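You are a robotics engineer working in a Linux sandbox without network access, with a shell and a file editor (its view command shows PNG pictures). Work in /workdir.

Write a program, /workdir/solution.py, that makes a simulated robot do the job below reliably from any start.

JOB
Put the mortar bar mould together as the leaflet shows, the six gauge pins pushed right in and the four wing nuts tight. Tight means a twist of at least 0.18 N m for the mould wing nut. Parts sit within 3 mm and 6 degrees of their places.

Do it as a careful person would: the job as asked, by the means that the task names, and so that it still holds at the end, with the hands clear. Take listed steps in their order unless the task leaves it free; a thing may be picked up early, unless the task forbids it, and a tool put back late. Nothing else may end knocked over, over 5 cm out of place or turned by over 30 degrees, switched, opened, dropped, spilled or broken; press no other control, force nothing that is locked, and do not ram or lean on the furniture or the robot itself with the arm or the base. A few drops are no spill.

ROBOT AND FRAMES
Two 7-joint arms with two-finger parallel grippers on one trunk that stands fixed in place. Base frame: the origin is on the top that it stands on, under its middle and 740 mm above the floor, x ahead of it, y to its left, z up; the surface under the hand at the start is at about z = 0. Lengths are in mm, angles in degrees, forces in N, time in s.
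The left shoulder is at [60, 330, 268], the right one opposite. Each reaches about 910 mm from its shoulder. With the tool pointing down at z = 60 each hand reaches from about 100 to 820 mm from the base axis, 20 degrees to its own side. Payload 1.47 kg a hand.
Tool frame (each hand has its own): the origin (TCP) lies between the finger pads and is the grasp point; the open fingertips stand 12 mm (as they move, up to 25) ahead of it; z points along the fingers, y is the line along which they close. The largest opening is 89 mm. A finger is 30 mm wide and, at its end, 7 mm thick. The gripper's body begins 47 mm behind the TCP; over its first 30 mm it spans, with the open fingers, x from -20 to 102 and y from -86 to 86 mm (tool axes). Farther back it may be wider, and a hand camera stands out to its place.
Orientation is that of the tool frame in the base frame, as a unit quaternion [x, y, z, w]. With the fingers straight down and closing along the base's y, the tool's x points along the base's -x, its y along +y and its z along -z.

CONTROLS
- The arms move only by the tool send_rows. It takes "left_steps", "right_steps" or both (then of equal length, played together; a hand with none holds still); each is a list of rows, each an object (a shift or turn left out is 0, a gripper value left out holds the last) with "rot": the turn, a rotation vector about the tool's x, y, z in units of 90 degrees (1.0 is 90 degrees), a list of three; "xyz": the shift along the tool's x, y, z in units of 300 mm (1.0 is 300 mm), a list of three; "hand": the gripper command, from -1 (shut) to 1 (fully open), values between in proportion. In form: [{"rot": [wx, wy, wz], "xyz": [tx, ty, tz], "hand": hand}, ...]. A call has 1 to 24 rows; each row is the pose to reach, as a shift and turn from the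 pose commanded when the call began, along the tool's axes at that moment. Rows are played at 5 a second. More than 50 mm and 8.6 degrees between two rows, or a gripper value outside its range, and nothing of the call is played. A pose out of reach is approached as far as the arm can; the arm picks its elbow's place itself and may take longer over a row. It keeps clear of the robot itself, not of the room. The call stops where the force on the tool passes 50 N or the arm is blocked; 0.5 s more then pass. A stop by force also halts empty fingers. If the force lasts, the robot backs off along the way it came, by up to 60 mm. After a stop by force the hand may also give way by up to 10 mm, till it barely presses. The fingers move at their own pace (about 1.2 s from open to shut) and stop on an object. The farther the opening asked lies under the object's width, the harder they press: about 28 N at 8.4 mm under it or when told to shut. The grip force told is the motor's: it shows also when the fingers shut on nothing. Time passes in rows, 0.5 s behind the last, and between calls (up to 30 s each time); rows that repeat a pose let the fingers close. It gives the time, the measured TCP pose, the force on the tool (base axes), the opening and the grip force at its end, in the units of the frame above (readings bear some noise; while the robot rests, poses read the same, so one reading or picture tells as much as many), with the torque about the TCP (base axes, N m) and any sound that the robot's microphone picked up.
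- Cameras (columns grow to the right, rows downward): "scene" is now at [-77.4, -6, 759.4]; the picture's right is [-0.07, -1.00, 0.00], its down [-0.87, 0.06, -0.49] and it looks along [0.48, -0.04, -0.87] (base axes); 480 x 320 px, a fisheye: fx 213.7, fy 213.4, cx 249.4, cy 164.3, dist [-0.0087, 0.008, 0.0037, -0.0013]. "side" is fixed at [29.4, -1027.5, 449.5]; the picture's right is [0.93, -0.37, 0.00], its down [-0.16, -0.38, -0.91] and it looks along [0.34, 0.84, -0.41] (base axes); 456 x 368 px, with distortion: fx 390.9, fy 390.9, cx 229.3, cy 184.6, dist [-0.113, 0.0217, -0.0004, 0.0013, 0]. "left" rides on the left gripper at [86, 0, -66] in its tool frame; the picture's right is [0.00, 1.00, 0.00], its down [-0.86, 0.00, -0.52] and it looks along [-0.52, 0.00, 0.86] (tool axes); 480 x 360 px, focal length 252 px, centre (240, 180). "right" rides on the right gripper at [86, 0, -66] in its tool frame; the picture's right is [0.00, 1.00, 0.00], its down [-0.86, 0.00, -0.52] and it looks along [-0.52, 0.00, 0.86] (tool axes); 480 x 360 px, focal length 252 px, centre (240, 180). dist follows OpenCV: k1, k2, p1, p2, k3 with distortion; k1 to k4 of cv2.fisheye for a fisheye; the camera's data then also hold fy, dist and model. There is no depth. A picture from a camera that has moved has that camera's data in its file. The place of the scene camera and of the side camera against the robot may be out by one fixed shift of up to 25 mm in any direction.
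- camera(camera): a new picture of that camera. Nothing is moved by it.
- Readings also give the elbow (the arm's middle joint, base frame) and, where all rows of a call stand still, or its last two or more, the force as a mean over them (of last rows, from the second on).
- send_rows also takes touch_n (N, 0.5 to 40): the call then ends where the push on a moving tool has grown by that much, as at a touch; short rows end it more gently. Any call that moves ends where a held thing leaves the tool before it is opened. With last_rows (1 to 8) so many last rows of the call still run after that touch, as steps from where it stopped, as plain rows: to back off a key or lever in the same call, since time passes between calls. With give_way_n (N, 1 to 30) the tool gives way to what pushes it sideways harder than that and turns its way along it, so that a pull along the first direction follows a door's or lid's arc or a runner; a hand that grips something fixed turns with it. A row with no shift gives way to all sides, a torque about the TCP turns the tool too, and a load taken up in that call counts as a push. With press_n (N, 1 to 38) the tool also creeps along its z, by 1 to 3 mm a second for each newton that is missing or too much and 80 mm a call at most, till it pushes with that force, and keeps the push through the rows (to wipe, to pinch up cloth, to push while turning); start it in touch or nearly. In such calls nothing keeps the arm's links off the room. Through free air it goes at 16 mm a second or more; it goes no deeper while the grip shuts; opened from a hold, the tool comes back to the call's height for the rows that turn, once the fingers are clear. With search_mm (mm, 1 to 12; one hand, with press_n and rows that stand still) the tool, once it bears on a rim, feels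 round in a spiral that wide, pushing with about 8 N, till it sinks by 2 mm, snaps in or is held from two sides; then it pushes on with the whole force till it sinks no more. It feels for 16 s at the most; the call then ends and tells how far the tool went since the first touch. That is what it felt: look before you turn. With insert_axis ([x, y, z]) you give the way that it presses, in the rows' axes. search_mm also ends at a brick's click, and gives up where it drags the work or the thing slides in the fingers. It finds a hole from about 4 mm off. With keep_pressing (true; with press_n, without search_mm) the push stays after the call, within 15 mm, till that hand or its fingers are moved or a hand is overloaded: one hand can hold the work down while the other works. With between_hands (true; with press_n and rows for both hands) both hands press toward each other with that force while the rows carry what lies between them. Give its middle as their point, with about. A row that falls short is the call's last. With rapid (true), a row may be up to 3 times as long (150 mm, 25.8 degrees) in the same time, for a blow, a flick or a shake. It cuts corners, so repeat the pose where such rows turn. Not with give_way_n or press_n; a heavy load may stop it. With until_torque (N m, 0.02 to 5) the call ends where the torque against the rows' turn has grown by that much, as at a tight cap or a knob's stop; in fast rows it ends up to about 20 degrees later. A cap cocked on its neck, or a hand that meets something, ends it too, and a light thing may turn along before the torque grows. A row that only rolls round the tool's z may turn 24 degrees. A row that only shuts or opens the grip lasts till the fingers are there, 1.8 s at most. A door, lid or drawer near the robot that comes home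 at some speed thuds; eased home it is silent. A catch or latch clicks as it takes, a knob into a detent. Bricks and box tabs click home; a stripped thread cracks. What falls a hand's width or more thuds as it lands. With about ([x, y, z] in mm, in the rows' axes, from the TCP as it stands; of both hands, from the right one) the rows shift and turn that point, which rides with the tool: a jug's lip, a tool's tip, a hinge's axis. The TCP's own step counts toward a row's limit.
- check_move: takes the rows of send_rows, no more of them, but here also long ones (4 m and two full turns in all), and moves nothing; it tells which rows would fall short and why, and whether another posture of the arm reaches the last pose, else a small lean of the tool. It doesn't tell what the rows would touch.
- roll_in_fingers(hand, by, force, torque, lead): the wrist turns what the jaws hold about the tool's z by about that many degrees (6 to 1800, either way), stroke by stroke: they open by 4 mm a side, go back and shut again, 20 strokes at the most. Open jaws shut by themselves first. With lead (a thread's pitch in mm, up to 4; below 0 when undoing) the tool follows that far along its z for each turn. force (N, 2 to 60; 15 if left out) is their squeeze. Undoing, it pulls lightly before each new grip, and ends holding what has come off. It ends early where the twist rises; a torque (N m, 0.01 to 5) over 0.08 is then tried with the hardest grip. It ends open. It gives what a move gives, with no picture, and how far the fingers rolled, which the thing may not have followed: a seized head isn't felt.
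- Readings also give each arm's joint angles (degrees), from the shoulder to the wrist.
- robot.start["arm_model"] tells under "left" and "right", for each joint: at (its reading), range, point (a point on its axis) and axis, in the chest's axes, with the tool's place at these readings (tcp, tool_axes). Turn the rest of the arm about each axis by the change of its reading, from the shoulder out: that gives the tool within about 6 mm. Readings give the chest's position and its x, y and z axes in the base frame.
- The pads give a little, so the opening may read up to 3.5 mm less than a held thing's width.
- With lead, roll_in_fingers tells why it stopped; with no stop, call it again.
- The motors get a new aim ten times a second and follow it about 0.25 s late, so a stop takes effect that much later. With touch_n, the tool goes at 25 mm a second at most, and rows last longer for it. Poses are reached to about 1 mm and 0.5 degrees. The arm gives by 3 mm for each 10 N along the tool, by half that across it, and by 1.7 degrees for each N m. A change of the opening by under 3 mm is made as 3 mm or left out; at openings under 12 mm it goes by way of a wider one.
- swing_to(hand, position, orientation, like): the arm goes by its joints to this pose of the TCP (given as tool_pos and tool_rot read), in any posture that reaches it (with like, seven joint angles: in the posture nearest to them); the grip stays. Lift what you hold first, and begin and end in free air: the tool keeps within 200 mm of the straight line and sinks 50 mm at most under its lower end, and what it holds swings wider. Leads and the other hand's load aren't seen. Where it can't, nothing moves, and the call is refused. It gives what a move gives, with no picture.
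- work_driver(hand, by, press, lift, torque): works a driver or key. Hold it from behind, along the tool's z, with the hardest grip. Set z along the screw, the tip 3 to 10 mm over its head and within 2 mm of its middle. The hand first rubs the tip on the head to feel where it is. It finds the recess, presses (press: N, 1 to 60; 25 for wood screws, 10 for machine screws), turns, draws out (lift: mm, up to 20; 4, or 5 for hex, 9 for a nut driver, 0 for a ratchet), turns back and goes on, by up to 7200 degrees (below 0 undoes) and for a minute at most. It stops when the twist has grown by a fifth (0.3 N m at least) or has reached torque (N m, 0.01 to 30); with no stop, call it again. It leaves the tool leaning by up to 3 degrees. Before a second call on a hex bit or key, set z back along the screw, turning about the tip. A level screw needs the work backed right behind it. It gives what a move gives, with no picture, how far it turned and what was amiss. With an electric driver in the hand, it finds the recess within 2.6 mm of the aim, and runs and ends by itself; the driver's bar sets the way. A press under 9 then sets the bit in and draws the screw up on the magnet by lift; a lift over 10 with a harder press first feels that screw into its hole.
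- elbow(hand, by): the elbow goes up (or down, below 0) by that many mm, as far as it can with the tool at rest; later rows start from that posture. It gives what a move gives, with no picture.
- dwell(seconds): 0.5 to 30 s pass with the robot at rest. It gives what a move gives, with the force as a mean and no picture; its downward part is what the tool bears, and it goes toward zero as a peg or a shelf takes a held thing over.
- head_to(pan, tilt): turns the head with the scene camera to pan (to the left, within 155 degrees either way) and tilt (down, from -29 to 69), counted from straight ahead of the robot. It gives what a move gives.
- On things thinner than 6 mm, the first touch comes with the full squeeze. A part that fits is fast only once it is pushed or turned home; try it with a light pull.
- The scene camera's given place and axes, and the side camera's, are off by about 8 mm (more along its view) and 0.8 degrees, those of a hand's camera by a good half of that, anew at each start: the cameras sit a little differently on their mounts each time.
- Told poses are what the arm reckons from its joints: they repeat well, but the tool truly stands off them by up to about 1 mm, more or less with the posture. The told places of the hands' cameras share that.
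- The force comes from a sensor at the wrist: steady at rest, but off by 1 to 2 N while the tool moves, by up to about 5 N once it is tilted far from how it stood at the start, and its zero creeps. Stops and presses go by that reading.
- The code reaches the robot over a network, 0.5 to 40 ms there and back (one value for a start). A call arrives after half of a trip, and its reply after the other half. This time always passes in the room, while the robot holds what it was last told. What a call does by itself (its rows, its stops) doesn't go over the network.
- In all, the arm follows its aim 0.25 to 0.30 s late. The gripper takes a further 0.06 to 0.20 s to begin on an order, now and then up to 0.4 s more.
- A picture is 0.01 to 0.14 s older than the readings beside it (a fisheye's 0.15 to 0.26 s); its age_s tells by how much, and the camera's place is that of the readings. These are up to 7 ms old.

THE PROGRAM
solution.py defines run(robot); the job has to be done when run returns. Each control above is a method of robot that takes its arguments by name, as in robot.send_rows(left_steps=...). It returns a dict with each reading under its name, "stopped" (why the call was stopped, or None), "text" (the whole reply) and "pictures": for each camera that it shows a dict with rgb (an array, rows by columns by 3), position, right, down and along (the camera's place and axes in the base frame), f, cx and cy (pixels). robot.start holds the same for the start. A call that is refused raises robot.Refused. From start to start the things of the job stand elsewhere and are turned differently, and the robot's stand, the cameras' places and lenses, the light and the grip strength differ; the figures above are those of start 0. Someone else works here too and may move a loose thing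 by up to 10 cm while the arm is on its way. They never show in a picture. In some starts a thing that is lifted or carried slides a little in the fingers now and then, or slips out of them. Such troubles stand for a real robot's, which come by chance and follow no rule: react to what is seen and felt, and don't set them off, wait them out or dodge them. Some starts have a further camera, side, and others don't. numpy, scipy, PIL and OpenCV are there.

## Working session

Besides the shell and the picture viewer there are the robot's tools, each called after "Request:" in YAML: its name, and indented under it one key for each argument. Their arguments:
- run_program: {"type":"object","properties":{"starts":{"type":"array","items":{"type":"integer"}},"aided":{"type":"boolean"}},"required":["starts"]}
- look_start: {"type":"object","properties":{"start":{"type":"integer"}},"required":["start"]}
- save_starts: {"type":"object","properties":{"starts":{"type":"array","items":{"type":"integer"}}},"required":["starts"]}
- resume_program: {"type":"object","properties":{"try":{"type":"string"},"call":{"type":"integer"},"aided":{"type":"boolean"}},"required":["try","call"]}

Start 0 reads:
t: 0.0
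left_tool_pos: [385.6, 67.5, 302.7]
left_tool_rot: [0.001, 1.0, 0.0, 0.0]
left_ft_force: [0.0, 0.0, 0.0]
left_wrist_torque: [0.0, 0.0, 0.0]
left_width: 88.8
left_grip_force: 0.0
left_joint angles: [39.9, -11.8, -0.9, 117.2, -0.2, 74.6, -141.0]
left_elbow: [54.1, 335.8, 566.1]
right_tool_pos: [377.7, -266.4, 349.1]
right_tool_rot: [0.001, 1.0, -0.002, -0.001]
right_ft_force: [0.0, 0.0, 0.0]
right_wrist_torque: [0.0, 0.0, 0.0]
right_width: 88.8
right_grip_force: 0.0
right_joint angles: [73.7, -44.6, -40.0, 122.9, -27.0, 93.9, -139.1]
right_elbow: [42.0, -510.2, 504.9]
chest position: [-0.1, -0.1, 268.0]
chest axes: [[1.0, -0.0004, 0.0], [0.0004, 1.0, 0.0], [0.0, 0.0, 1.0]]
head pan, tilt: [-4.2, 61.0]
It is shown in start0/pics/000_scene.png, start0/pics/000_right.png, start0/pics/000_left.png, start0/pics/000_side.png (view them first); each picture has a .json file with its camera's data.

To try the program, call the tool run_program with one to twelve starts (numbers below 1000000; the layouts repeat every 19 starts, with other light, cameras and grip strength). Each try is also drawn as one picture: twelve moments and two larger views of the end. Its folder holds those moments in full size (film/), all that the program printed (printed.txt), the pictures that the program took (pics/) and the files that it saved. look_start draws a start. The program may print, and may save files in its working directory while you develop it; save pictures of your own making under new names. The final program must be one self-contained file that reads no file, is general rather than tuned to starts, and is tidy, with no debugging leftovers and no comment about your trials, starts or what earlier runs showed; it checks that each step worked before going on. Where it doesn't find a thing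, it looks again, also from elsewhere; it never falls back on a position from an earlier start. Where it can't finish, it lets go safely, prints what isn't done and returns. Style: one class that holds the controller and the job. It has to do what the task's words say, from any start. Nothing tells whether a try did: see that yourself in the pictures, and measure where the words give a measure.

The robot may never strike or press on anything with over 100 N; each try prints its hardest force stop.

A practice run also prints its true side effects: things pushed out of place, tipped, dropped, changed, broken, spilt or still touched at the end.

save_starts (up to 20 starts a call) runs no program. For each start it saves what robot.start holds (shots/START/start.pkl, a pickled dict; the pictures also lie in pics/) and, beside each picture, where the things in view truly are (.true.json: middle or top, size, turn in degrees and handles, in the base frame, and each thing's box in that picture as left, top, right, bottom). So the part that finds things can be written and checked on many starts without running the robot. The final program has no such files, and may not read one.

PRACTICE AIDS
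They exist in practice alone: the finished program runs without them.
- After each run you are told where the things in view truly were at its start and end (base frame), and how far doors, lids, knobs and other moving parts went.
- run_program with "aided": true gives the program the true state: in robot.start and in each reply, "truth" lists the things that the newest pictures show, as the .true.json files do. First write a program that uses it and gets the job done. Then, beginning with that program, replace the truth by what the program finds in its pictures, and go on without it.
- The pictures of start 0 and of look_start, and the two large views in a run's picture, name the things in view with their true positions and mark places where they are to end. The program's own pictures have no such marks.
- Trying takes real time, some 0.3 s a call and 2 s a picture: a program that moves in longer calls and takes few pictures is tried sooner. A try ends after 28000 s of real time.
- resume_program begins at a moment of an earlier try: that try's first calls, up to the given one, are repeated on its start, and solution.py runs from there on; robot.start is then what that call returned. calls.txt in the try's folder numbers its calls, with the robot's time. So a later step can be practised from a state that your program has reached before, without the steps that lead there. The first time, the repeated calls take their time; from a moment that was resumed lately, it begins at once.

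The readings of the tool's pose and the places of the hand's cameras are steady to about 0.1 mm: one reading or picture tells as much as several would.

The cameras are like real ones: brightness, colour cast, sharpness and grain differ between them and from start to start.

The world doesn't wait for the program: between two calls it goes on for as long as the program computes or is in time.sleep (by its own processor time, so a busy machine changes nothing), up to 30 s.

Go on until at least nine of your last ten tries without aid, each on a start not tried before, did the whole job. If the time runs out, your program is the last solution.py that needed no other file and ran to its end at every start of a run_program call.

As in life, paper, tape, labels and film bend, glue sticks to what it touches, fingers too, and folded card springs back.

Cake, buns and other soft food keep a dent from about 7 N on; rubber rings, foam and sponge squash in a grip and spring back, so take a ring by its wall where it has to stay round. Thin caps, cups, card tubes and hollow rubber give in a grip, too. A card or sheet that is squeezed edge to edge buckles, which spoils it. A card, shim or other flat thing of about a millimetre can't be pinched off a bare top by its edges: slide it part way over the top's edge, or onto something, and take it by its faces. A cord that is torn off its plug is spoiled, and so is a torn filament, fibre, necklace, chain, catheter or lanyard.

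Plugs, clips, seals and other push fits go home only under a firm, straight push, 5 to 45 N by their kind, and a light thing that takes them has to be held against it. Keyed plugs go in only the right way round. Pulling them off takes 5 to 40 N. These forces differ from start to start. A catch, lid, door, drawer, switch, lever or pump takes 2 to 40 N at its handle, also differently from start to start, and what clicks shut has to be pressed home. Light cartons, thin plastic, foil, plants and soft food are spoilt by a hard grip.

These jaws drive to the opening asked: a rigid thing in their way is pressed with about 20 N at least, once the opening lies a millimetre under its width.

```bash
cd /workdir; ls -laR . | head -60; cat start0/pics/*.json; nproc; free -g; python3 -V; pip list 2>/dev/null
```

```text
.:
total 16
drwxr-xr-x  4 agent agent 4096 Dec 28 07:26 .
drwxr-xr-x 22 root  root  4096 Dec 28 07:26 ..
drwxr-xr-x  2 agent agent 4096 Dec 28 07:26 pics
drwxr-xr-x  3 agent agent 4096 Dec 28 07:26 start0

./pics:
total 8
drwxr-xr-x 2 agent agent 4096 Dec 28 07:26 .
drwxr-xr-x 4 agent agent 4096 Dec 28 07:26 ..

./start0:
total 12
drwxr-xr-x 3 agent agent 4096 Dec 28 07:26 .
drwxr-xr-x 4 agent agent 4096 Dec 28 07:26 ..
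drwxr-xr-x 2 agent agent 4096 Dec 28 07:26 pics

./start0/pics:
total 960
drwxr-xr-x 2 agent agent   4096 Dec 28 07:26 .
drwxr-xr-x 3 agent agent   4096 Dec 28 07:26 ..
-rw-r--r-- 1 agent agent    190 Jan  1  1970 000_left.json
-rw-r--r-- 1 agent agent 225520 Jan  1  1970 000_left.png
-rw-r--r-- 1 agent agent    193 Jan  1  1970 000_right.json
-rw-r--r-- 1 agent agent 249069 Jan  1  1970 000_right.png
-rw-r--r-- 1 agent agent    269 Jan  1  1970 000_scene.json
-rw-r--r-- 1 agent agent 236899 Jan  1  1970 000_scene.png
-rw-r--r-- 1 agent agent    273 Jan  1  1970 000_side.json
-rw-r--r-- 1 agent agent 240563 Jan  1  1970 000_side.png
{"position": [298.6, 68.1, 367.9], "right": [-0.0007, 1.0, 0.0008], "down": [0.8562, 0.0002, 0.5167], "along": [0.5167, 0.001, -0.8562], "f": 251.9, "cx": 240.0, "cy": 180.0, "age_s": 0.033}{"position": [291.7, -266.1, 414.7], "right": [-0.0007, 1.0, -0.0026], "down": [0.8568, 0.002, 0.5157], "along": [0.5157, -0.0019, -0.8567], "f": 251.9, "cx": 240.0, "cy": 180.0, "age_s": 0.05}{"position": [-77.4, -6.0, 759.4], "right": [-0.0729, -0.9973, 0.0], "down": [-0.872, 0.0638, -0.4853], "along": [0.484, -0.0354, -0.8743], "f": 213.7, "cx": 249.4, "cy": 164.3, "fy": 213.4, "dist": [-0.0087, 0.008, 0.0037, -0.0013], "model": "fisheye", "age_s": 0.173}{"position": [29.4, -1027.5, 449.5], "right": [0.9271, -0.3747, 0.0], "down": [-0.1555, -0.3848, -0.9098], "along": [0.3409, 0.8435, -0.415], "f": 390.9, "cx": 229.3, "cy": 184.6, "fy": 390.9, "dist": [-0.113, 0.0217, -0.0004, 0.0013, 0], "model": "radial", "age_s": 0.068}2
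               total        used        free      shared  buff/cache   available
Mem:               3           0           3           0           0           3
Swap:              0           0           0
Python 3.13.15
```

View /workdir/start0/pics/000_scene.png

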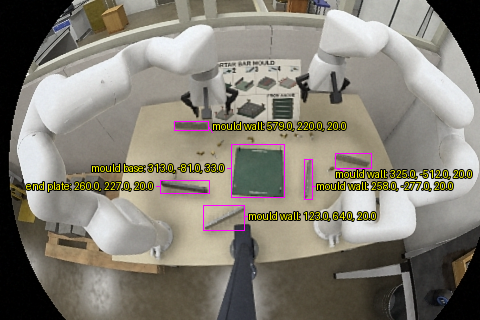

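View /workdir/start0/pics/000_right.png

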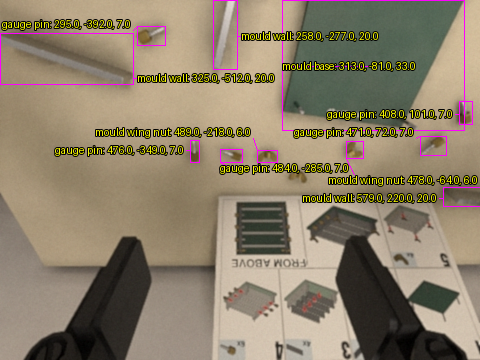

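View /workdir/start0/pics/000_left.png

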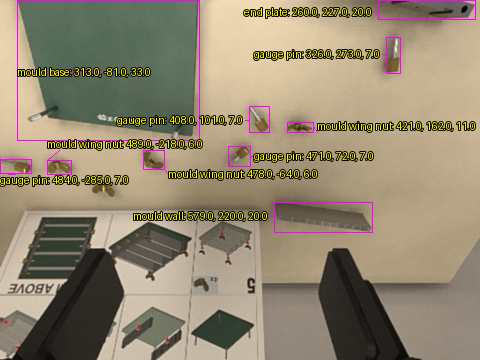

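View /workdir/start0/pics/000_side.png

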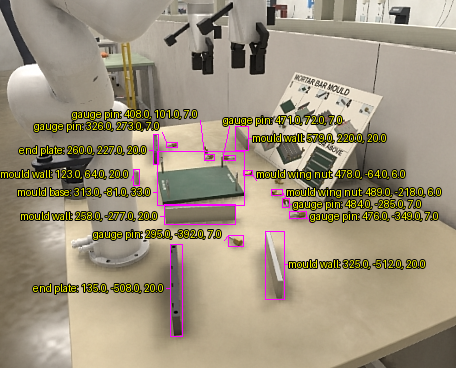

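Request:
save_starts:
  starts: [0,1,2,3,4,5,6,7,8,9,10,11,12,13,14,15,16,17,18]

```text
shots/0: start.pkl, pics/000_scene.true.json, pics/000_right.true.json, pics/000_left.true.json, pics/000_side.true.json
shots/1: start.pkl, pics/000_scene.true.json, pics/000_right.true.json, pics/000_left.true.json, pics/000_side.true.json
shots/2: start.pkl, pics/000_scene.true.json, pics/000_right.true.json, pics/000_left.true.json, pics/000_side.true.json
shots/3: start.pkl, pics/000_scene.true.json, pics/000_right.true.json, pics/000_left.true.json, pics/000_side.true.json
shots/4: start.pkl, pics/000_scene.true.json, pics/000_right.true.json, pics/000_left.true.json, pics/000_side.true.json
shots/5: start.pkl, pics/000_scene.true.json, pics/000_right.true.json, pics/000_left.true.json, pics/000_side.true.json
shots/6: start.pkl, pics/000_scene.true.json, pics/000_right.true.json, pics/000_left.true.json, pics/000_side.true.json
shots/7: start.pkl, pics/000_scene.true.json, pics/000_right.true.json, pics/000_left.true.json, pics/000_side.true.json
shots/8: start.pkl, pics/000_scene.true.json, pics/000_right.true.json, pics/000_left.true.json, pics/000_side.true.json
shots/9: start.pkl, pics/000_scene.true.json, pics/000_right.true.json, pics/000_left.true.json, pics/000_side.true.json
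shots/10: start.pkl, pics/000_scene.true.json, pics/000_right.true.json, pics/000_left.true.json, pics/000_side.true.json
shots/11: start.pkl, pics/000_scene.true.json, pics/000_right.true.json, pics/000_left.true.json, pics/000_side.true.json
shots/12: start.pkl, pics/000_scene.true.json, pics/000_right.true.json, pics/000_left.true.json, pics/000_side.true.json
shots/13: start.pkl, pics/000_scene.true.json, pics/000_right.true.json, pics/000_left.true.json, pics/000_side.true.json
shots/14: start.pkl, pics/000_scene.true.json, pics/000_right.true.json, pics/000_left.true.json, pics/000_side.true.json
shots/15: start.pkl, pics/000_scene.true.json, pics/000_right.true.json, pics/000_left.true.json, pics/000_side.true.json
shots/16: start.pkl, pics/000_scene.true.json, pics/000_right.true.json, pics/000_left.true.json, pics/000_side.true.json
shots/17: start.pkl, pics/000_scene.true.json, pics/000_right.true.json, pics/000_left.true.json, pics/000_side.true.json
shots/18: start.pkl, pics/000_scene.true.json, pics/000_right.true.json, pics/000_left.true.json, pics/000_side.true.json
```

```bash
cd /workdir; ls -R shots | head -40; cat shots/0/pics/*scene.true.json; python3 -c "
import numpy, scipy, cv2, PIL; print(numpy.__version__, scipy.__version__, cv2.__version__, PIL.__version__)
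import importlib
for m in ['torch','sklearn','matplotlib','skimage','numba','mujoco']:
    try: importlib.import_module(m); print(m,'ok')
    except Exception as e: print(m,'no')
"; which gcc g++ cc
```

```text
shots:
0
1
10
11
12
13
14
15
16
17
18
2
3
4
5
6
7
8
9

shots/0:
pics
start.pkl

shots/0/pics:
000_left.json
000_left.png
000_left.true.json
000_right.json
000_right.png
000_right.true.json
000_scene.json
000_scene.png
000_scene.true.json
000_side.json
000_side.png
000_side.true.json

shots/1:
{"time_s": 0.0, "things": [{"name": "mould base", "centre": [313.0, -81.0, 33.0], "size": [204.0, 216.0, 65.0], "yaw": 82.0, "tilt": 0, "foot_top_z": [0.0, 65.0], "box": [231, 144, 284, 197]}, {"name": "end plate", "centre": [260.0, 227.0, 20.0], "size": [12.0, 200.0, 40.0], "yaw": -12.0, "tilt": 0, "foot_top_z": [0.0, 40.0], "box": [160, 180, 209, 193]}, {"name": "gauge pin", "centre": [326.0, 273.0, 7.0], "size": [40.0, 16.0, 14.0], "yaw": -171.0, "tilt": 0, "foot_top_z": [0.0, 14.0]}, {"name": "gauge pin", "centre": [471.0, 72.0, 7.0], "size": [40.0, 16.0, 14.0], "yaw": -44.0, "tilt": 0, "foot_top_z": [0.0, 14.0]}, {"name": "gauge pin", "centre": [408.0, 101.0, 7.0], "size": [40.0, 16.0, 14.0], "yaw": -147.0, "tilt": 0, "foot_top_z": [0.0, 14.0]}, {"name": "mould wall", "centre": [123.0, 64.0, 20.0], "size": [165.0, 10.0, 40.0], "yaw": 114.0, "tilt": 0, "foot_top_z": [0.0, 40.0], "box": [203, 205, 244, 230]}, {"name": "mould wall", "centre": [579.0, 220.0, 20.0], "size": [165.0, 10.0, 40.0], "yaw": 80.0, "tilt": 0, "foot_top_z": [0.0, 40.0], "box": [174, 121, 208, 130]}, {"name": "end plate", "centre": [135.0, -508.0, 20.0], "size": [12.0, 200.0, 40.0], "yaw": 166.0, "tilt": 0, "foot_top_z": [0.0, 40.0]}, {"name": "gauge pin", "centre": [295.0, -392.0, 7.0], "size": [40.0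, 16.0, 14.0], "yaw": 110.0, "tilt": 0, "foot_top_z": [0.0, 14.0]}, {"name": "gauge pin", "centre": [484.0, -285.0, 7.0], "size": [40.0, 16.0, 14.0], "yaw": -114.0, "tilt": 0, "foot_top_z": [0.0, 14.0]}, {"name": "gauge pin", "centre": [476.0, -349.0, 7.0], "size": [40.0, 16.0, 14.0], "yaw": 177.0, "tilt": 0, "foot_top_z": [0.0, 14.0]}, {"name": "mould wall", "centre": [325.0, -512.0, 20.0], "size": [165.0, 10.0, 40.0], "yaw": 71.0, "tilt": 0, "foot_top_z": [0.0, 40.0], "box": [335, 153, 371, 168]}, {"name": "mould wall", "centre": [258.0, -277.0, 20.0], "size": [165.0, 10.0, 40.0], "yaw": -16.0, "tilt": 0, "foot_top_z": [0.0, 40.0], "box": [304, 159, 312, 199]}, {"name": "mould wing nut", "centre": [478.0, -64.0, 6.0], "size": [36.0, 12.0, 21.0], "yaw": -139.0, "tilt": 90, "foot_top_z": [0.0, 12.0]}, {"name": "mould wing nut", "centre": [421.0, 162.0, 11.0], "size": [36.0, 12.0, 21.0], "yaw": -93.0, "tilt": 0, "foot_top_z": [0.0, 21.0]}, {"name": "mould wing nut", "centre": [489.0, -218.0, 6.0], "size": [36.0, 12.0, 21.0], "yaw": 91.0, "tilt": 90, "foot_top_z": [0.0, 12.0]}]}2.3.5 1.16.1 4.12.0 12.3.0
torch no
sklearn no
matplotlib no
skimage no
numba no
mujoco okwhich: no gcc in (/usr/local/sbin:/usr/local/bin:/usr/sbin:/usr/bin:/sbin:/bin)
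which: no g++ in (/usr/local/sbin:/usr/local/bin:/usr/sbin:/usr/bin:/sbin:/bin)
which: no cc in (/usr/local/sbin:/usr/local/bin:/usr/sbin:/usr/bin:/sbin:/bin)
```

```bash
cd /workdir; cat > tools_sum.py <<'E'
import json,glob,pickle,numpy as np
for s in range(19):
    th={}
    for f in glob.glob(f'shots/{s}/pics/*.true.json'):
        for t in json.load(open(f))['things']:
            th[(t['name'],tuple(t['centre']))]=t
    st=pickle.load(open(f'shots/{s}/start.pkl','rb'))
    print('== start',s,list(st['pictures']),st['left_tool_pos'],st['right_tool_pos'],st['chest position'] if 'chest position' in st else '')
    for k in sorted(th):
        t=th[k]; print('  ',t['name'],t['centre'],t['size'],t['yaw'],t['tilt'],{a:b for a,b in t.items() if a not in('name','centre','size','yaw','tilt','box','foot_top_z')} or '')
E
python3 tools_sum.py > sum.txt; head -120 sum.txt; python3 -c "
import pickle
st=pickle.load(open('shots/0/start.pkl','rb'))
for k,v in st.items():
    if k!='pictures': print(k,':',v)
    else:
        for c,p in v.items(): print(c,{a:(b if a!='rgb' else b.shape) for a,b in p.items()})
"
```

```text
== start 0 ['scene', 'right', 'left', 'side'] [385.6, 67.5, 302.7] [377.7, -266.4, 349.1] [-0.1, -0.1, 268.0]
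   end plate [135.0, -508.0, 20.0] [12.0, 200.0, 40.0] 166.0 0 
   end plate [260.0, 227.0, 20.0] [12.0, 200.0, 40.0] -12.0 0 
   gauge pin [295.0, -392.0, 7.0] [40.0, 16.0, 14.0] 110.0 0 
   gauge pin [326.0, 273.0, 7.0] [40.0, 16.0, 14.0] -171.0 0 
   gauge pin [408.0, 101.0, 7.0] [40.0, 16.0, 14.0] -147.0 0 
   gauge pin [471.0, 72.0, 7.0] [40.0, 16.0, 14.0] -44.0 0 
   gauge pin [476.0, -349.0, 7.0] [40.0, 16.0, 14.0] 177.0 0 
   gauge pin [484.0, -285.0, 7.0] [40.0, 16.0, 14.0] -114.0 0 
   mould base [313.0, -81.0, 33.0] [204.0, 216.0, 65.0] 82.0 0 
   mould wall [123.0, 64.0, 20.0] [165.0, 10.0, 40.0] 114.0 0 
   mould wall [258.0, -277.0, 20.0] [165.0, 10.0, 40.0] -16.0 0 
   mould wall [325.0, -512.0, 20.0] [165.0, 10.0, 40.0] 71.0 0 
   mould wall [579.0, 220.0, 20.0] [165.0, 10.0, 40.0] 80.0 0 
   mould wing nut [421.0, 162.0, 11.0] [36.0, 12.0, 21.0] -93.0 0 
   mould wing nut [478.0, -64.0, 6.0] [36.0, 12.0, 21.0] -139.0 90 
   mould wing nut [489.0, -218.0, 6.0] [36.0, 12.0, 21.0] 91.0 90 
== start 1 ['scene', 'right', 'left', 'side'] [342.4, 190.1, 351.0] [665.5, -330.1, 216.5] [0.0, 0.0, 267.9]
   end plate [205.0, -205.0, 20.0] [12.0, 200.0, 40.0] 92.0 0 
   end plate [463.0, -189.0, 20.0] [12.0, 200.0, 40.0] -92.0 0 
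   gauge pin [153.0, 52.0, 7.0] [40.0, 16.0, 14.0] -8.0 0 
   gauge pin [246.0, 176.0, 7.0] [40.0, 16.0, 14.0] 80.0 0 
   gauge pin [285.0, -18.0, 7.0] [40.0, 16.0, 14.0] -19.0 0 
   gauge pin [599.0, 118.0, 7.0] [40.0, 16.0, 14.0] 42.0 0 
   gauge pin [642.0, -38.0, 7.0] [40.0, 16.0, 14.0] 155.0 0 
   gauge pin [754.0, 103.0, 7.0] [40.0, 16.0, 14.0] -179.0 0 
   mould base [453.0, 46.0, 33.0] [204.0, 216.0, 65.0] 90.0 0 
   mould wall [93.0, 41.0, 20.0] [165.0, 10.0, 40.0] 97.0 0 
   mould wall [206.0, -142.0, 20.0] [165.0, 10.0, 40.0] 176.0 0 
   mould wall [753.0, -198.0, 20.0] [165.0, 10.0, 40.0] -163.0 0 
   mould wall [868.0, -57.0, 20.0] [165.0, 10.0, 40.0] 175.0 0 
   mould wing nut [251.0, 119.0, 6.0] [36.0, 12.0, 21.0] 132.0 90 
   mould wing nut [324.0, 187.0, 6.0] [36.0, 12.0, 21.0] -179.0 90 
   mould wing nut [672.0, 131.0, 11.0] [36.0, 12.0, 21.0] -37.0 0 
== start 2 ['scene', 'right', 'left', 'side'] [383.0, 80.0, 322.1] [402.5, -292.4, 280.5] [0.1, -0.0, 268.1]
   end plate [238.0, 269.0, 20.0] [12.0, 200.0, 40.0] 28.0 0 
   end plate [282.0, -258.0, 20.0] [12.0, 200.0, 40.0] 94.0 0 
   gauge pin [164.0, -430.0, 7.0] [40.0, 16.0, 14.0] -69.0 0 
   gauge pin [325.0, 137.0, 7.0] [40.0, 16.0, 14.0] 84.0 0 
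   gauge pin [343.0, 232.0, 7.0] [40.0, 16.0, 14.0] -110.0 0 
   gauge pin [417.0, -258.0, 7.0] [40.0, 16.0, 14.0] 64.0 0 
   gauge pin [433.0, -342.0, 7.0] [40.0, 16.0, 14.0] 74.0 0 
   gauge pin [466.0, 204.0, 7.0] [40.0, 16.0, 14.0] -107.0 0 
   mould base [301.0, -62.0, 33.0] [204.0, 216.0, 65.0] 13.0 0 
   mould wall [88.0, 93.0, 20.0] [165.0, 10.0, 40.0] 81.0 0 
   mould wall [119.0, -156.0, 20.0] [165.0, 10.0, 40.0] 86.0 0 
   mould wall [532.0, -460.0, 20.0] [165.0, 10.0, 40.0] 1.0 0 
   mould wall [585.0, 200.0, 20.0] [165.0, 10.0, 40.0] -19.0 0 
   mould wing nut [461.0, -92.0, 11.0] [36.0, 12.0, 21.0] -114.0 0 
   mould wing nut [467.0, -200.0, 6.0] [36.0, 12.0, 21.0] 1.0 90 
   mould wing nut [480.0, 87.0, 6.0] [36.0, 12.0, 21.0] 160.0 90 
== start 3 ['scene', 'right', 'left', 'side'] [394.7, 241.3, 337.8] [372.2, -121.5, 320.4] [-0.0, -0.1, 267.8]
   end plate [241.0, 177.0, 20.0] [12.0, 200.0, 40.0] 70.0 0 
   end plate [394.0, -178.0, 20.0] [12.0, 200.0, 40.0] 82.0 0 
   gauge pin [369.0, -239.0, 7.0] [40.0, 16.0, 14.0] -170.0 0 
   gauge pin [388.0, -324.0, 7.0] [40.0, 16.0, 14.0] -147.0 0 
   gauge pin [403.0, 228.0, 7.0] [40.0, 16.0, 14.0] -125.0 0 
   gauge pin [404.0, 178.0, 7.0] [40.0, 16.0, 14.0] 9.0 0 
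   gauge pin [471.0, -235.0, 7.0] [40.0, 16.0, 14.0] 95.0 0 
   gauge pin [511.0, 281.0, 7.0] [40.0, 16.0, 14.0] -148.0 0 
   mould base [346.0, -4.0, 33.0] [204.0, 216.0, 65.0] -8.0 0 
   mould wall [115.0, -54.0, 20.0] [165.0, 10.0, 40.0] 111.0 0 
   mould wall [227.0, -365.0, 20.0] [165.0, 10.0, 40.0] 48.0 0 
   mould wall [279.0, 355.0, 20.0] [165.0, 10.0, 40.0] 88.0 0 
   mould wall [465.0, 395.0, 20.0] [165.0, 10.0, 40.0] -65.0 0 
   mould wing nut [512.0, 209.0, 6.0] [36.0, 12.0, 21.0] 67.0 90 
   mould wing nut [518.0, 150.0, 6.0] [36.0, 12.0, 21.0] 104.0 90 
   mould wing nut [520.0, 53.0, 6.0] [36.0, 12.0, 21.0] 57.0 90 
== start 4 ['scene', 'right', 'left', 'side'] [389.9, 38.1, 319.4] [387.1, -253.5, 329.6] [0.0, 0.0, 268.0]
   end plate [99.0, 152.0, 20.0] [12.0, 200.0, 40.0] -40.0 0 
   end plate [336.0, -223.0, 20.0] [12.0, 200.0, 40.0] 87.0 0 
   gauge pin [362.0, 173.0, 7.0] [40.0, 16.0, 14.0] -169.0 0 
   gauge pin [369.0, -362.0, 7.0] [40.0, 16.0, 14.0] -123.0 0 
   gauge pin [393.0, -310.0, 7.0] [40.0, 16.0, 14.0] -22.0 0 
   gauge pin [452.0, -380.0, 7.0] [40.0, 16.0, 14.0] 128.0 0 
   gauge pin [458.0, 134.0, 7.0] [40.0, 16.0, 14.0] -102.0 0 
   gauge pin [525.0, 147.0, 7.0] [40.0, 16.0, 14.0] -91.0 0 
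   mould base [344.0, -61.0, 33.0] [204.0, 216.0, 65.0] 107.0 0 
   mould wall [215.0, -366.0, 20.0] [165.0, 10.0, 40.0] 109.0 0 
   mould wall [288.0, 230.0, 20.0] [165.0, 10.0, 40.0] -95.0 0 
   mould wall [509.0, 290.0, 20.0] [165.0, 10.0, 40.0] -77.0 0 
   mould wall [539.0, -496.0, 20.0] [165.0, 10.0, 40.0] -158.0 0 
   mould wing nut [412.0, 105.0, 11.0] [36.0, 12.0, 21.0] -112.0 0 
   mould wing nut [533.0, 86.0, 6.0] [36.0, 12.0, 21.0] 162.0 90 
   mould wing nut [535.0, -151.0, 6.0] [36.0, 12.0, 21.0] -113.0 90 
== start 5 ['scene', 'right', 'left', 'side'] [391.3, 405.6, 274.1] [462.4, -2.7, 315.6] [0.1, 0.0, 268.0]
   end plate [401.0, 101.0, 20.0] [12.0, 200.0, 40.0] -54.0 0 
   end plate [572.0, 330.0, 20.0] [12.0, 200.0, 40.0] 38.0 0 
   gauge pin [183.0, 19.0, 7.0] [40.0, 16.0, 14.0] 65.0 0 
   gauge pin [213.0, -57.0, 7.0] [40.0, 16.0, 14.0] 39.0 0 
   gauge pin [642.0, 391.0, 7.0] [40.0, 16.0, 14.0] -132.0 0 
   gauge pin [649.0, 214.0, 7.0] [40.0, 16.0, 14.0] -150.0 0 
   gauge pin [719.0, 341.0, 7.0] [40.0, 16.0, 14.0] 148.0 0 
   mould base [287.0, 239.0, 33.0] [204.0, 216.0, 65.0] -161.0 0 
   mould wall [75.0, -167.0, 20.0] [165.0, 10.0, 40.0] 164.0 0 
   mould wall [120.0, 136.0, 20.0] [165.0, 10.0, 40.0] 121.0 0 
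   mould wall [378.0, 489.0, 20.0] [165.0, 10.0, 40.0] 140.0 0 
   mould wall [522.0, 547.0, 20.0] [165.0, 10.0, 40.0] -120.0 0 
   mould wing nut [264.0, -72.0, 6.0] [36.0, 12.0, 21.0] 178.0 90 
   mould wing nut [281.0, -23.0, 6.0] [36.0, 12.0, 21.0] 131.0 90 
   mould wing nut [455.0, 71.0, 6.0] [36.0, 12.0, 21.0] 54.0 90 
   mould wing nut [517.0, 205.0, 6.0] [36.0, 12.0, 21.0] -70.0 90 
== start 6 ['scene', 'right', 'left', 'side'] [362.3, 553.8, 349.7] [390.0, 33.1, 295.0] [-0.1, -0.1, 268.0]
   end plate [145.0, -38.0, 20.0] [12.0, 200.0, 40.0] -131.0 0 
   end plate [221.0, 426.0, 20.0] [12.0, 200.0, 40.0] -154.0 0 
   gauge pin [293.0, -34.0, 7.0] [40.0, 16.0, 14.0] 104.0 0 
   gauge pin [353.0, 462.0, 7.0] [40.0, 16.0, 14.0] -67.0 0 
   gauge pin [405.0, 57.0, 7.0] [40.0, 16.0, 14.0] 84.0 0 
   gauge pin [408.0, 363.0, 7.0] [40.0, 16.0, 14.0] -75.0 0 
   gauge pin [426.0, 542.0, 7.0] [40.0, 16.0, 14.0] -87.0 0 
   gauge pin [482.0, 5.0, 7.0] [40.0, 16.0, 14.0] 104.0 0 
   mould base [379.0, 202.0, 33.0] [204.0, 216.0, 65.0] -88.0 0 
   mould wall [169.0, 73.0, 20.0] [165.0, 10.0, 40.0] -9.0 0 
   mould wall [211.0, 201.0, 20.0] [165.0, 10.0, 40.0] 112.0 0 
   mould wall [305.0, 624.0, 20.0] [165.0, 10.0, 40.0] 83.0 0 
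   mould wall [554.0, 548.0, 20.0] [165.0, 10.0, 40.0] -101.0 0 
   mould wing nut [464.0, 389.0, 11.0] [36.0, 12.0, 21.0] -54.0 0 
   mould wing nut [522.0, 175.0, 11.0] [36.0, 12.0, 21.0] -97.0 0 
   mould wing nut [545.0, 365.0, 11.0] [36.0, 12.0, 21.0] -56.0 0 
== start 7 ['scene', 'right', 'left', 'side'] [489.2, 89.1, 249.6] [404.9, -224.1, 333.8] [0.1, -0.1, 268.1]
stopped : None
text : t: 0.0
left_tool_pos: [385.6, 67.5, 302.7]
left_tool_rot: [0.001, 1.0, 0.0, 0.0]
left_ft_force: [0.0, 0.0, 0.0]
left_wrist_torque: [0.0, 0.0, 0.0]
left_width: 88.8
left_grip_force: 0.0
left_joint angles: [39.9, -11.8, -0.9, 117.2, -0.2, 74.6, -141.0]
left_elbow: [54.1, 335.8, 566.1]
right_tool_pos: [377.7, -266.4, 349.1]
right_tool_rot: [0.001, 1.0, -0.002, -0.001]
right_ft_force: [0.0, 0.0, 0.0]
right_wrist_torque: [0.0, 0.0, 0.0]
right_width: 88.8
right_grip_force: 0.0
right_joint angles: [73.7, -44.6, -40.0, 122.9, -27.0, 93.9, -139.1]
right_elbow: [42.0, -510.2, 504.9]
chest position: [-0.1, -0.1, 268.0]
chest axes: [[1.0, -0.0004, 0.0], [0.0004, 1.0, 0.0], [0.0, 0.0, 1.0]]
head pan, tilt: [-4.2, 61.0]
t : 0.0
left_tool_pos : [385.6, 67.5, 302.7]
left_tool_rot : [0.001, 1.0, 0.0, 0.0]
left_ft_force : [0.0, 0.0, 0.0]
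left_wrist_torque : [0.0, 0.0, 0.0]
left_width : 88.8
left_grip_force : 0.0
left_joint angles : [39.9, -11.8, -0.9, 117.2, -0.2, 74.6, -141.0]
left_elbow : [54.1, 335.8, 566.1]
right_tool_pos : [377.7, -266.4, 349.1]
right_tool_rot : [0.001, 1.0, -0.002, -0.001]
right_ft_force : [0.0, 0.0, 0.0]
right_wrist_torque : [0.0, 0.0, 0.0]
right_width : 88.8
right_grip_force : 0.0
right_joint angles : [73.7, -44.6, -40.0, 122.9, -27.0, 93.9, -139.1]
right_elbow : [42.0, -510.2, 504.9]
chest position : [-0.1, -0.1, 268.0]
chest axes : [[1.0, -0.0004, 0.0], [0.0004, 1.0, 0.0], [0.0, 0.0, 1.0]]
head pan, tilt : [-4.2, 61.0]
scene {'position': array([-77.4,  -6. , 759.4]), 'right': array([-0.0729, -0.9973,  0.    ]), 'down': array([-0.872 ,  0.0638, -0.4853]), 'along': array([ 0.484 , -0.0354, -0.8743]), 'f': 213.7, 'cx': 249.4, 'cy': 164.3, 'fy': 213.4, 'dist': array([-0.0087,  0.008 ,  0.0037, -0.0013]), 'model': 'fisheye', 'age_s': 0.173, 'rgb': (320, 480, 3)}
right {'position': array([ 291.7, -266.1,  414.7]), 'right': array([-7.0e-04,  1.0e+00, -2.6e-03]), 'down': array([0.8568, 0.002 , 0.5157]), 'along': array([ 0.5157, -0.0019, -0.8567]), 'f': 251.9, 'cx': 240.0, 'cy': 180.0, 'age_s': 0.05, 'rgb': (360, 480, 3)}
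left {'position': array([298.6,  68.1, 367.9]), 'right': array([-7.e-04,  1.e+00,  8.e-04]), 'down': array([8.562e-01, 2.000e-04, 5.167e-01]), 'along': array([ 0.5167,  0.001 , -0.8562]), 'f': 251.9, 'cx': 240.0, 'cy': 180.0, 'age_s': 0.033, 'rgb': (360, 480, 3)}
side {'position': array([   29.4, -1027.5,   449.5]), 'right': array([ 0.9271, -0.3747,  0.    ]), 'down': array([-0.1555, -0.3848, -0.9098]), 'along': array([ 0.3409,  0.8435, -0.415 ]), 'f': 390.9, 'cx': 229.3, 'cy': 184.6, 'fy': 390.9, 'dist': array([-0.113 ,  0.0217, -0.0004,  0.0013,  0.    ]), 'model': 'radial', 'age_s': 0.068, 'rgb': (368, 456, 3)}
arm_model : {'left': {'at': [39.9, -11.77, -0.91, 117.15, -0.2, 74.62, -140.98], 'range': [[-175.0, 175.0], [-116.0, 118.0], [-175.0, 175.0], [-3.0, 181.0], [-175.0, 175.0], [-95.0, 178.0], [-175.0, 175.0]], 'point': [[60.0, 330.0, 0.0], [60.0, 330.0, 0.0], [14.2, 368.3, 286.9], [54.1, 336.0, 297.6], [326.7, 115.2, 281.4], [326.7, 115.2, 281.4], [385.7, 67.3, 184.4]], 'axis': [[0.0, 0.0, -1.0], [0.6414, 0.7672, 0.0], [0.1565, -0.1308, -0.979], [0.6294, 0.7771, -0.0032], [-0.7487, 0.6075, 0.2653], [0.6301, 0.7765, 0.0001], [0.0001, -0.0002, 1.0]], 'slides': [False, False, False, False, False, False, False], 'tcp': [385.7, 67.3, 34.6], 'tool_axes': [[-1.0, 0.0006, 0.0001], [0.0006, 1.0, 0.0002], [-0.0001, 0.0002, -1.0]]}, 'right': {'at': [73.66, -44.61, -40.04, 122.88, -27.01, 93.89, -139.09], 'range': [[-175.0, 175.0], [-116.0, 118.0], [-175.0, 175.0], [-3.0, 181.0], [-175.0, 175.0], [-95.0, 178.0], [-175.0, 175.0]], 'point': [[60.0, -330.0, 0.0], [60.0, -330.0, 0.0], [2.1, -527.5, 208.6], [42.6, -509.5, 236.8], [320.5, -315.3, 328.1], [320.5, -315.3, 328.1], [377.9, -265.8, 230.9]], 'axis': [[0.0, 0.0, 1.0], [-0.9596, 0.2813, 0.0], [-0.1976, -0.674, 0.7118], [-0.6059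, 0.6548, 0.4518], [0.7544, 0.6531, 0.0651], [-0.6544, 0.7561, -0.0016], [-0.001, -0.003, -1.0]], 'slides': [False, False, False, False, False, False, False], 'tcp': [377.7, -266.3, 81.1], 'tool_axes': [[-1.0, 0.0006, 0.001], [0.0006, 1.0, -0.003], [-0.001, -0.003, -1.0]]}}
```

```bash
cd /workdir; sed -n 120,400p sum.txt | sed 's/\[40.0, 16.0, 14.0\]//; s/\[165.0, 10.0, 40.0\]//; s/\[36.0, 12.0, 21.0\]//; s/\[12.0, 200.0, 40.0\]//; s/\.0//g' | awk '/^==/{print; next}{printf "%s;", $0} ' | sed 's/   */ /g; s/mould //g; s/gauge //g; s/wing //g'
python3 - <<'E'
import pickle,numpy as np
from PIL import Image
ims=[]
for s in range(19):
    st=pickle.load(open(f'shots/{s}/start.pkl','rb'))
    ims.append(st['pictures']['scene']['rgb'])
ims.append(np.zeros_like(ims[0]))
for k in range(2):
    rows=[np.hstack(ims[k*10+i*3:k*10+i*3+3]) for i in range(3)]
    Image.fromarray(np.vstack(rows)).save(f'pics/scenes{k}.png')
st=pickle.load(open('shots/0/start.pkl','rb'))
Image.fromarray(st['pictures']['right']['rgb'][::-1,::-1]).crop((0,0,280,180)).resize((1400,900),Image.LANCZOS).save('pics/leaf.png')
E
```

```text
== start 7 ['scene', 'right', 'left', 'side'] [489.2, 89.1, 249.6] [404.9, -224.1, 333.8] [0.1, -0.1, 268.1]
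 end plate [237, -258, 20] 55 0 ; end plate [318, 156, 20] -116 0 ; pin [286, 403, 7] 26 0 ; pin [385, -262, 7] 138 0 ; pin [461, 152, 7] -99 0 ; pin [466, -250, 7] 103 0 ; pin [503, 295, 7] -84 0 ; pin [602, -309, 7] -97 0 ; base [356, -48, 33] [204, 216, 65] -164 0 ; wall [207, 426, 20] 88 0 ; wall [265, -417, 20] 160 0 ; wall [303, 278, 20] -161 0 ; wall [462, -415, 20] 136 0 ; nut [476, 231, 6] 3 90 ; nut [523, 162, 6] 30 90 ; nut [526, -117, 11] -93 0 ;== start 8 ['scene', 'right', 'left', 'side'] [384.8, 74.6, 314.5] [549.6, -329.7, 216.1] [-0.1, -0.2, 267.9]
 end plate [139, 147, 20] 173 0 ; end plate [538, -411, 20] -6 0 ; pin [283, -286, 7] 57 0 ; pin [286, -358, 7] 70 0 ; pin [363, -308, 7] 165 0 ; pin [417, 328, 7] 43 0 ; pin [421, 161, 7] 20 0 ; pin [449, 216, 7] -109 0 ; base [324, -47, 33] [204, 216, 65] -87 0 ; wall [100, -186, 20] -83 0 ; wall [222, -279, 20] 87 0 ; wall [275, 149, 20] 157 0 ; wall [292, 300, 20] 112 0 ; nut [389, -207, 6] -83 90 ; nut [478, 121, 6] 116 90 ; nut [508, 212, 6] 88 90 ;== start 9 ['scene', 'right', 'left', 'side'] [369.7, 128.5, 339.3] [411.6, -212.5, 274.5] [0.2, -0, 267.8]
 end plate [290, 17, 20] 170 0 ; end plate [643, 115, 20] -175 0 ; pin [166, -153, 7] -1 0 ; pin [316, -139, 7] 17 0 ; pin [653, -109, 7] 167 0 ; pin [704, -23, 7] -33 0 ; pin [752, -169, 7] 14 0 ; base [465, -18, 33] [204, 216, 65] -179 0 ; wall [100, -16, 20] 75 0 ; wall [225, 224, 20] 100 0 ; wall [794, 207, 20] 108 0 ; wall [861, 18, 20] 169 0 ; nut [240, -185, 6] -43 90 ; nut [334, -188, 6] 100 90 ; nut [480, -175, 6] 29 90 ; nut [684, -196, 11] -157 0 ;== start 10 ['scene', 'right', 'left', 'side'] [431.5, 474, 249.8] [462.8, 7.9, 290.1] [-0, -0.1, 268]
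 end plate [202, 490, 20] -22 0 ; end plate [377, 84, 20] -97 0 ; pin [311, -35, 7] 90 0 ; pin [362, 478, 7] 144 0 ; pin [387, -67, 7] 87 0 ; pin [390, 8, 7] -28 0 ; pin [444, 374, 7] -139 0 ; pin [597, 435, 7] -157 0 ; base [286, 255, 33] [204, 216, 65] 7 0 ; wall [187, -137, 20] 82 0 ; wall [333, 622, 20] -92 0 ; wall [464, -213, 20] -58 0 ; wall [474, 621, 20] 49 0 ; nut [443, 247, 6] 144 90 ; nut [480, 323, 11] -36 0 ; nut [507, 123, 11] -97 0 ;== start 11 ['scene', 'right', 'left', 'side'] [529.5, 26.9, 252.3] [423.8, -375, 293.8] [-0.1, -0.1, 268]
 end plate [289, -13, 20] -45 0 ; end plate [534, -288, 20] 143 0 ; pin [109, -25, 7] 169 0 ; pin [157, 48, 7] -55 0 ; pin [543, -437, 7] 78 0 ; pin [607, -364, 7] -94 0 ; pin [696, -270, 7] 161 0 ; base [373, -220, 33] [204, 216, 65] -55 0 ; wall [207, 61, 20] 141 0 ; wall [305, -61, 20] 51 0 ; wall [444, -537, 20] -152 0 ; wall [631, -437, 20] -148 0 ; nut [354, 213, 6] -136 90 ; nut [458, -11, 6] -99 90 ; nut [545, -112, 11] -70 0 ; nut [671, -205, 6] 18 90 ;== start 12 ['scene', 'right', 'left', 'side'] [377.6, 413.1, 293] [388.5, -47.7, 332.5] [0.1, -0, 268]
 end plate [180, 51, 20] 44 0 ; end plate [343, 422, 20] -138 0 ; pin [159, -94, 7] 50 0 ; pin [535, 326, 7] 48 0 ; pin [601, 430, 7] 127 0 ; pin [643, 341, 7] 126 0 ; base [322, 200, 33] [204, 216, 65] 117 0 ; leaflet [522, -70, 133] [420, 193, 265] -137 0 ; wall [-61, 171, 20] 162 0 ; wall [82, -130, 20] 131 0 ; wall [494, 454, 20] -98 0 ; wall [510, 248, 20] 127 0 ; nut [333, -27, 6] -71 90 ; nut [388, 34, 6] -127 90 ; nut [526, 154, 11] -128 0 ; nut [728, 197, 6] -157 90 ;== start 13 ['scene', 'right', 'left', 'side'] [418.4, 197.5, 249.3] [427.4, -177.5, 286.5] [0.2, -0, 267.9]
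 end plate [236, 302, 20] 10 0 ; end plate [385, -164, 20] 102 0 ; pin [228, -199, 7] 170 0 ; pin [298, 283, 7] 128 0 ; pin [382, -276, 7] 119 0 ; pin [409, 224, 7] -112 0 ; pin [457, 263, 7] 111 0 ; pin [483, -299, 7] 124 0 ; base [341, 1, 33] [204, 216, 65] -95 0 ; wall [93, -146, 20] 151 0 ; wall [114, 175, 20] 76 0 ; wall [347, 400, 20] 51 0 ; wall [469, -390, 20] -157 0 ; nut [488, -73, 11] -104 0 ; nut [508, 182, 6] -41 90 ; nut [541, 311, 6] -150 90 ;== start 14 ['scene', 'right', 'left', 'side'] [380.2, 92, 322.8] [665, -329.8, 216.7] [0.1, 0.3, 268.2]
 end plate [215, 230, 20] -112 0 ; end plate [316, -232, 20] 90 0 ; pin [293, -456, 7] 102 0 ; pin [293, 146, 7] -61 0 ; pin [425, -404, 7] -36 0 ; pin [443, -449, 7] 9 0 ; pin [473, 194, 7] -53 0 ; pin [592, 210, 7] 38 0 ; base [337, -19, 33] [204, 216, 65] -180 0 ; wall [176, 131, 20] -168 0 ; wall [188, -381, 20] 118 0 ; wall [333, -297, 20] -23 0 ; wall [541, 319, 20] -5 0 ; nut [475, 96, 6] -55 90 ; nut [511, -93, 6] -1 90 ; nut [513, -32, 6] -152 90 ;== start 15 ['scene', 'right', 'left', 'side'] [462.8, -9.6, 292.3] [440.4, -417.5, 330.5] [0.2, 0, 268]
 end plate [184, -105, 20] -112 0 ; end plate [573, -278, 20] 139 0 ; pin [258, 209, 7] -29 0 ; pin [263, 16, 7] -45 0 ; pin [310, -36, 7] -64 0 ; pin [509, -418, 7] 49 0 ; pin [620, -379, 7] 98 0 ; pin [702, -318, 7] 39 0 ; base [396, -195, 33] [204, 216, 65] -46 0 ; wall [44, -170, 20] 170 0 ; wall [58, 59, 20] -47 0 ; wall [336, -479, 20] -51 0 ; wall [620, -470, 20] -143 0 ; nut [287, 145, 6] 49 90 ; nut [316, 52, 6] 154 90 ; nut [543, -101, 11] -64 0 ;== start 16 ['scene', 'right', 'left', 'side'] [516.7, -1.8, 242] [390, -319.9, 299.8] [-0.2, -0, 268]
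 end plate [134, 104, 20] -136 0 ; end plate [467, -314, 20] -13 0 ; pin [261, 116, 7] -47 0 ; pin [269, -8, 7] -74 0 ; pin [290, 168, 7] -12 0 ; pin [572, -408, 7] 135 0 ; pin [576, -345, 7] -75 0 ; pin [676, -257, 7] 29 0 ; base [379, -128, 33] [204, 216, 65] 127 0 ; wall [77, 71, 20] 134 0 ; wall [169, -198, 20] 146 0 ; wall [469, -515, 20] -50 0 ; wall [680, -423, 20] -122 0 ; nut [320, 53, 11] -14 0 ; nut [403, 62, 11] -30 0 ; nut [578, -91, 6] -73 90 ;== start 17 ['scene', 'right', 'left', 'side'] [390, 34.4, 327.1] [414.9, -382, 253.7] [0.1, 0, 268.1]
 end plate [152, -124, 20] -157 0 ; end plate [487, 335, 20] -165 0 ; pin [367, -303, 7] 85 0 ; pin [406, 281, 7] -170 0 ; pin [423, -347, 7] -100 0 ; pin [452, 183, 7] 154 0 ; pin [516, -333, 7] -71 0 ; pin [599, 209, 7] -58 0 ; base [338, -87, 33] [204, 216, 65] 3 0 ; wall [168, 123, 20] -40 0 ; wall [214, -402, 20] -178 0 ; wall [296, 357, 20] -83 0 ; wall [416, -440, 20] -154 0 ; nut [363, 148, 6] -14 90 ; nut [408, -235, 11] -81 0 ; nut [475, 124, 6] 96 90 ;== start 18 ['scene', 'right', 'left', 'side'] [360.8, 151.7, 344.3] [403.2, -226.9, 327.7] [0, 0.1, 268]
 end plate [368, 177, 20] -87 0 ; end plate [380, -187, 20] 92 0 ; pin [322, -273, 7] 168 0 ; pin [365, -134, 7] 80 0 ; pin [380, -296, 7] 121 0 ; pin [415, 237, 7] -104 0 ; pin [416, 335, 7] -168 0 ; pin [484, 341, 7] -61 0 ; base [313, 29, 33] [204, 216, 65] 98 0 ; wall [200, 278, 20] 42 0 ; wall [238, -244, 20] -82 0 ; wall [290, -449, 20] -50 0 ; wall [341, 304, 20] 81 0 ; nut [468, -107, 6] -174 90 ; nut [489, 276, 6] 144 90 ; nut [516, -14, 6] 93 90 ;
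```

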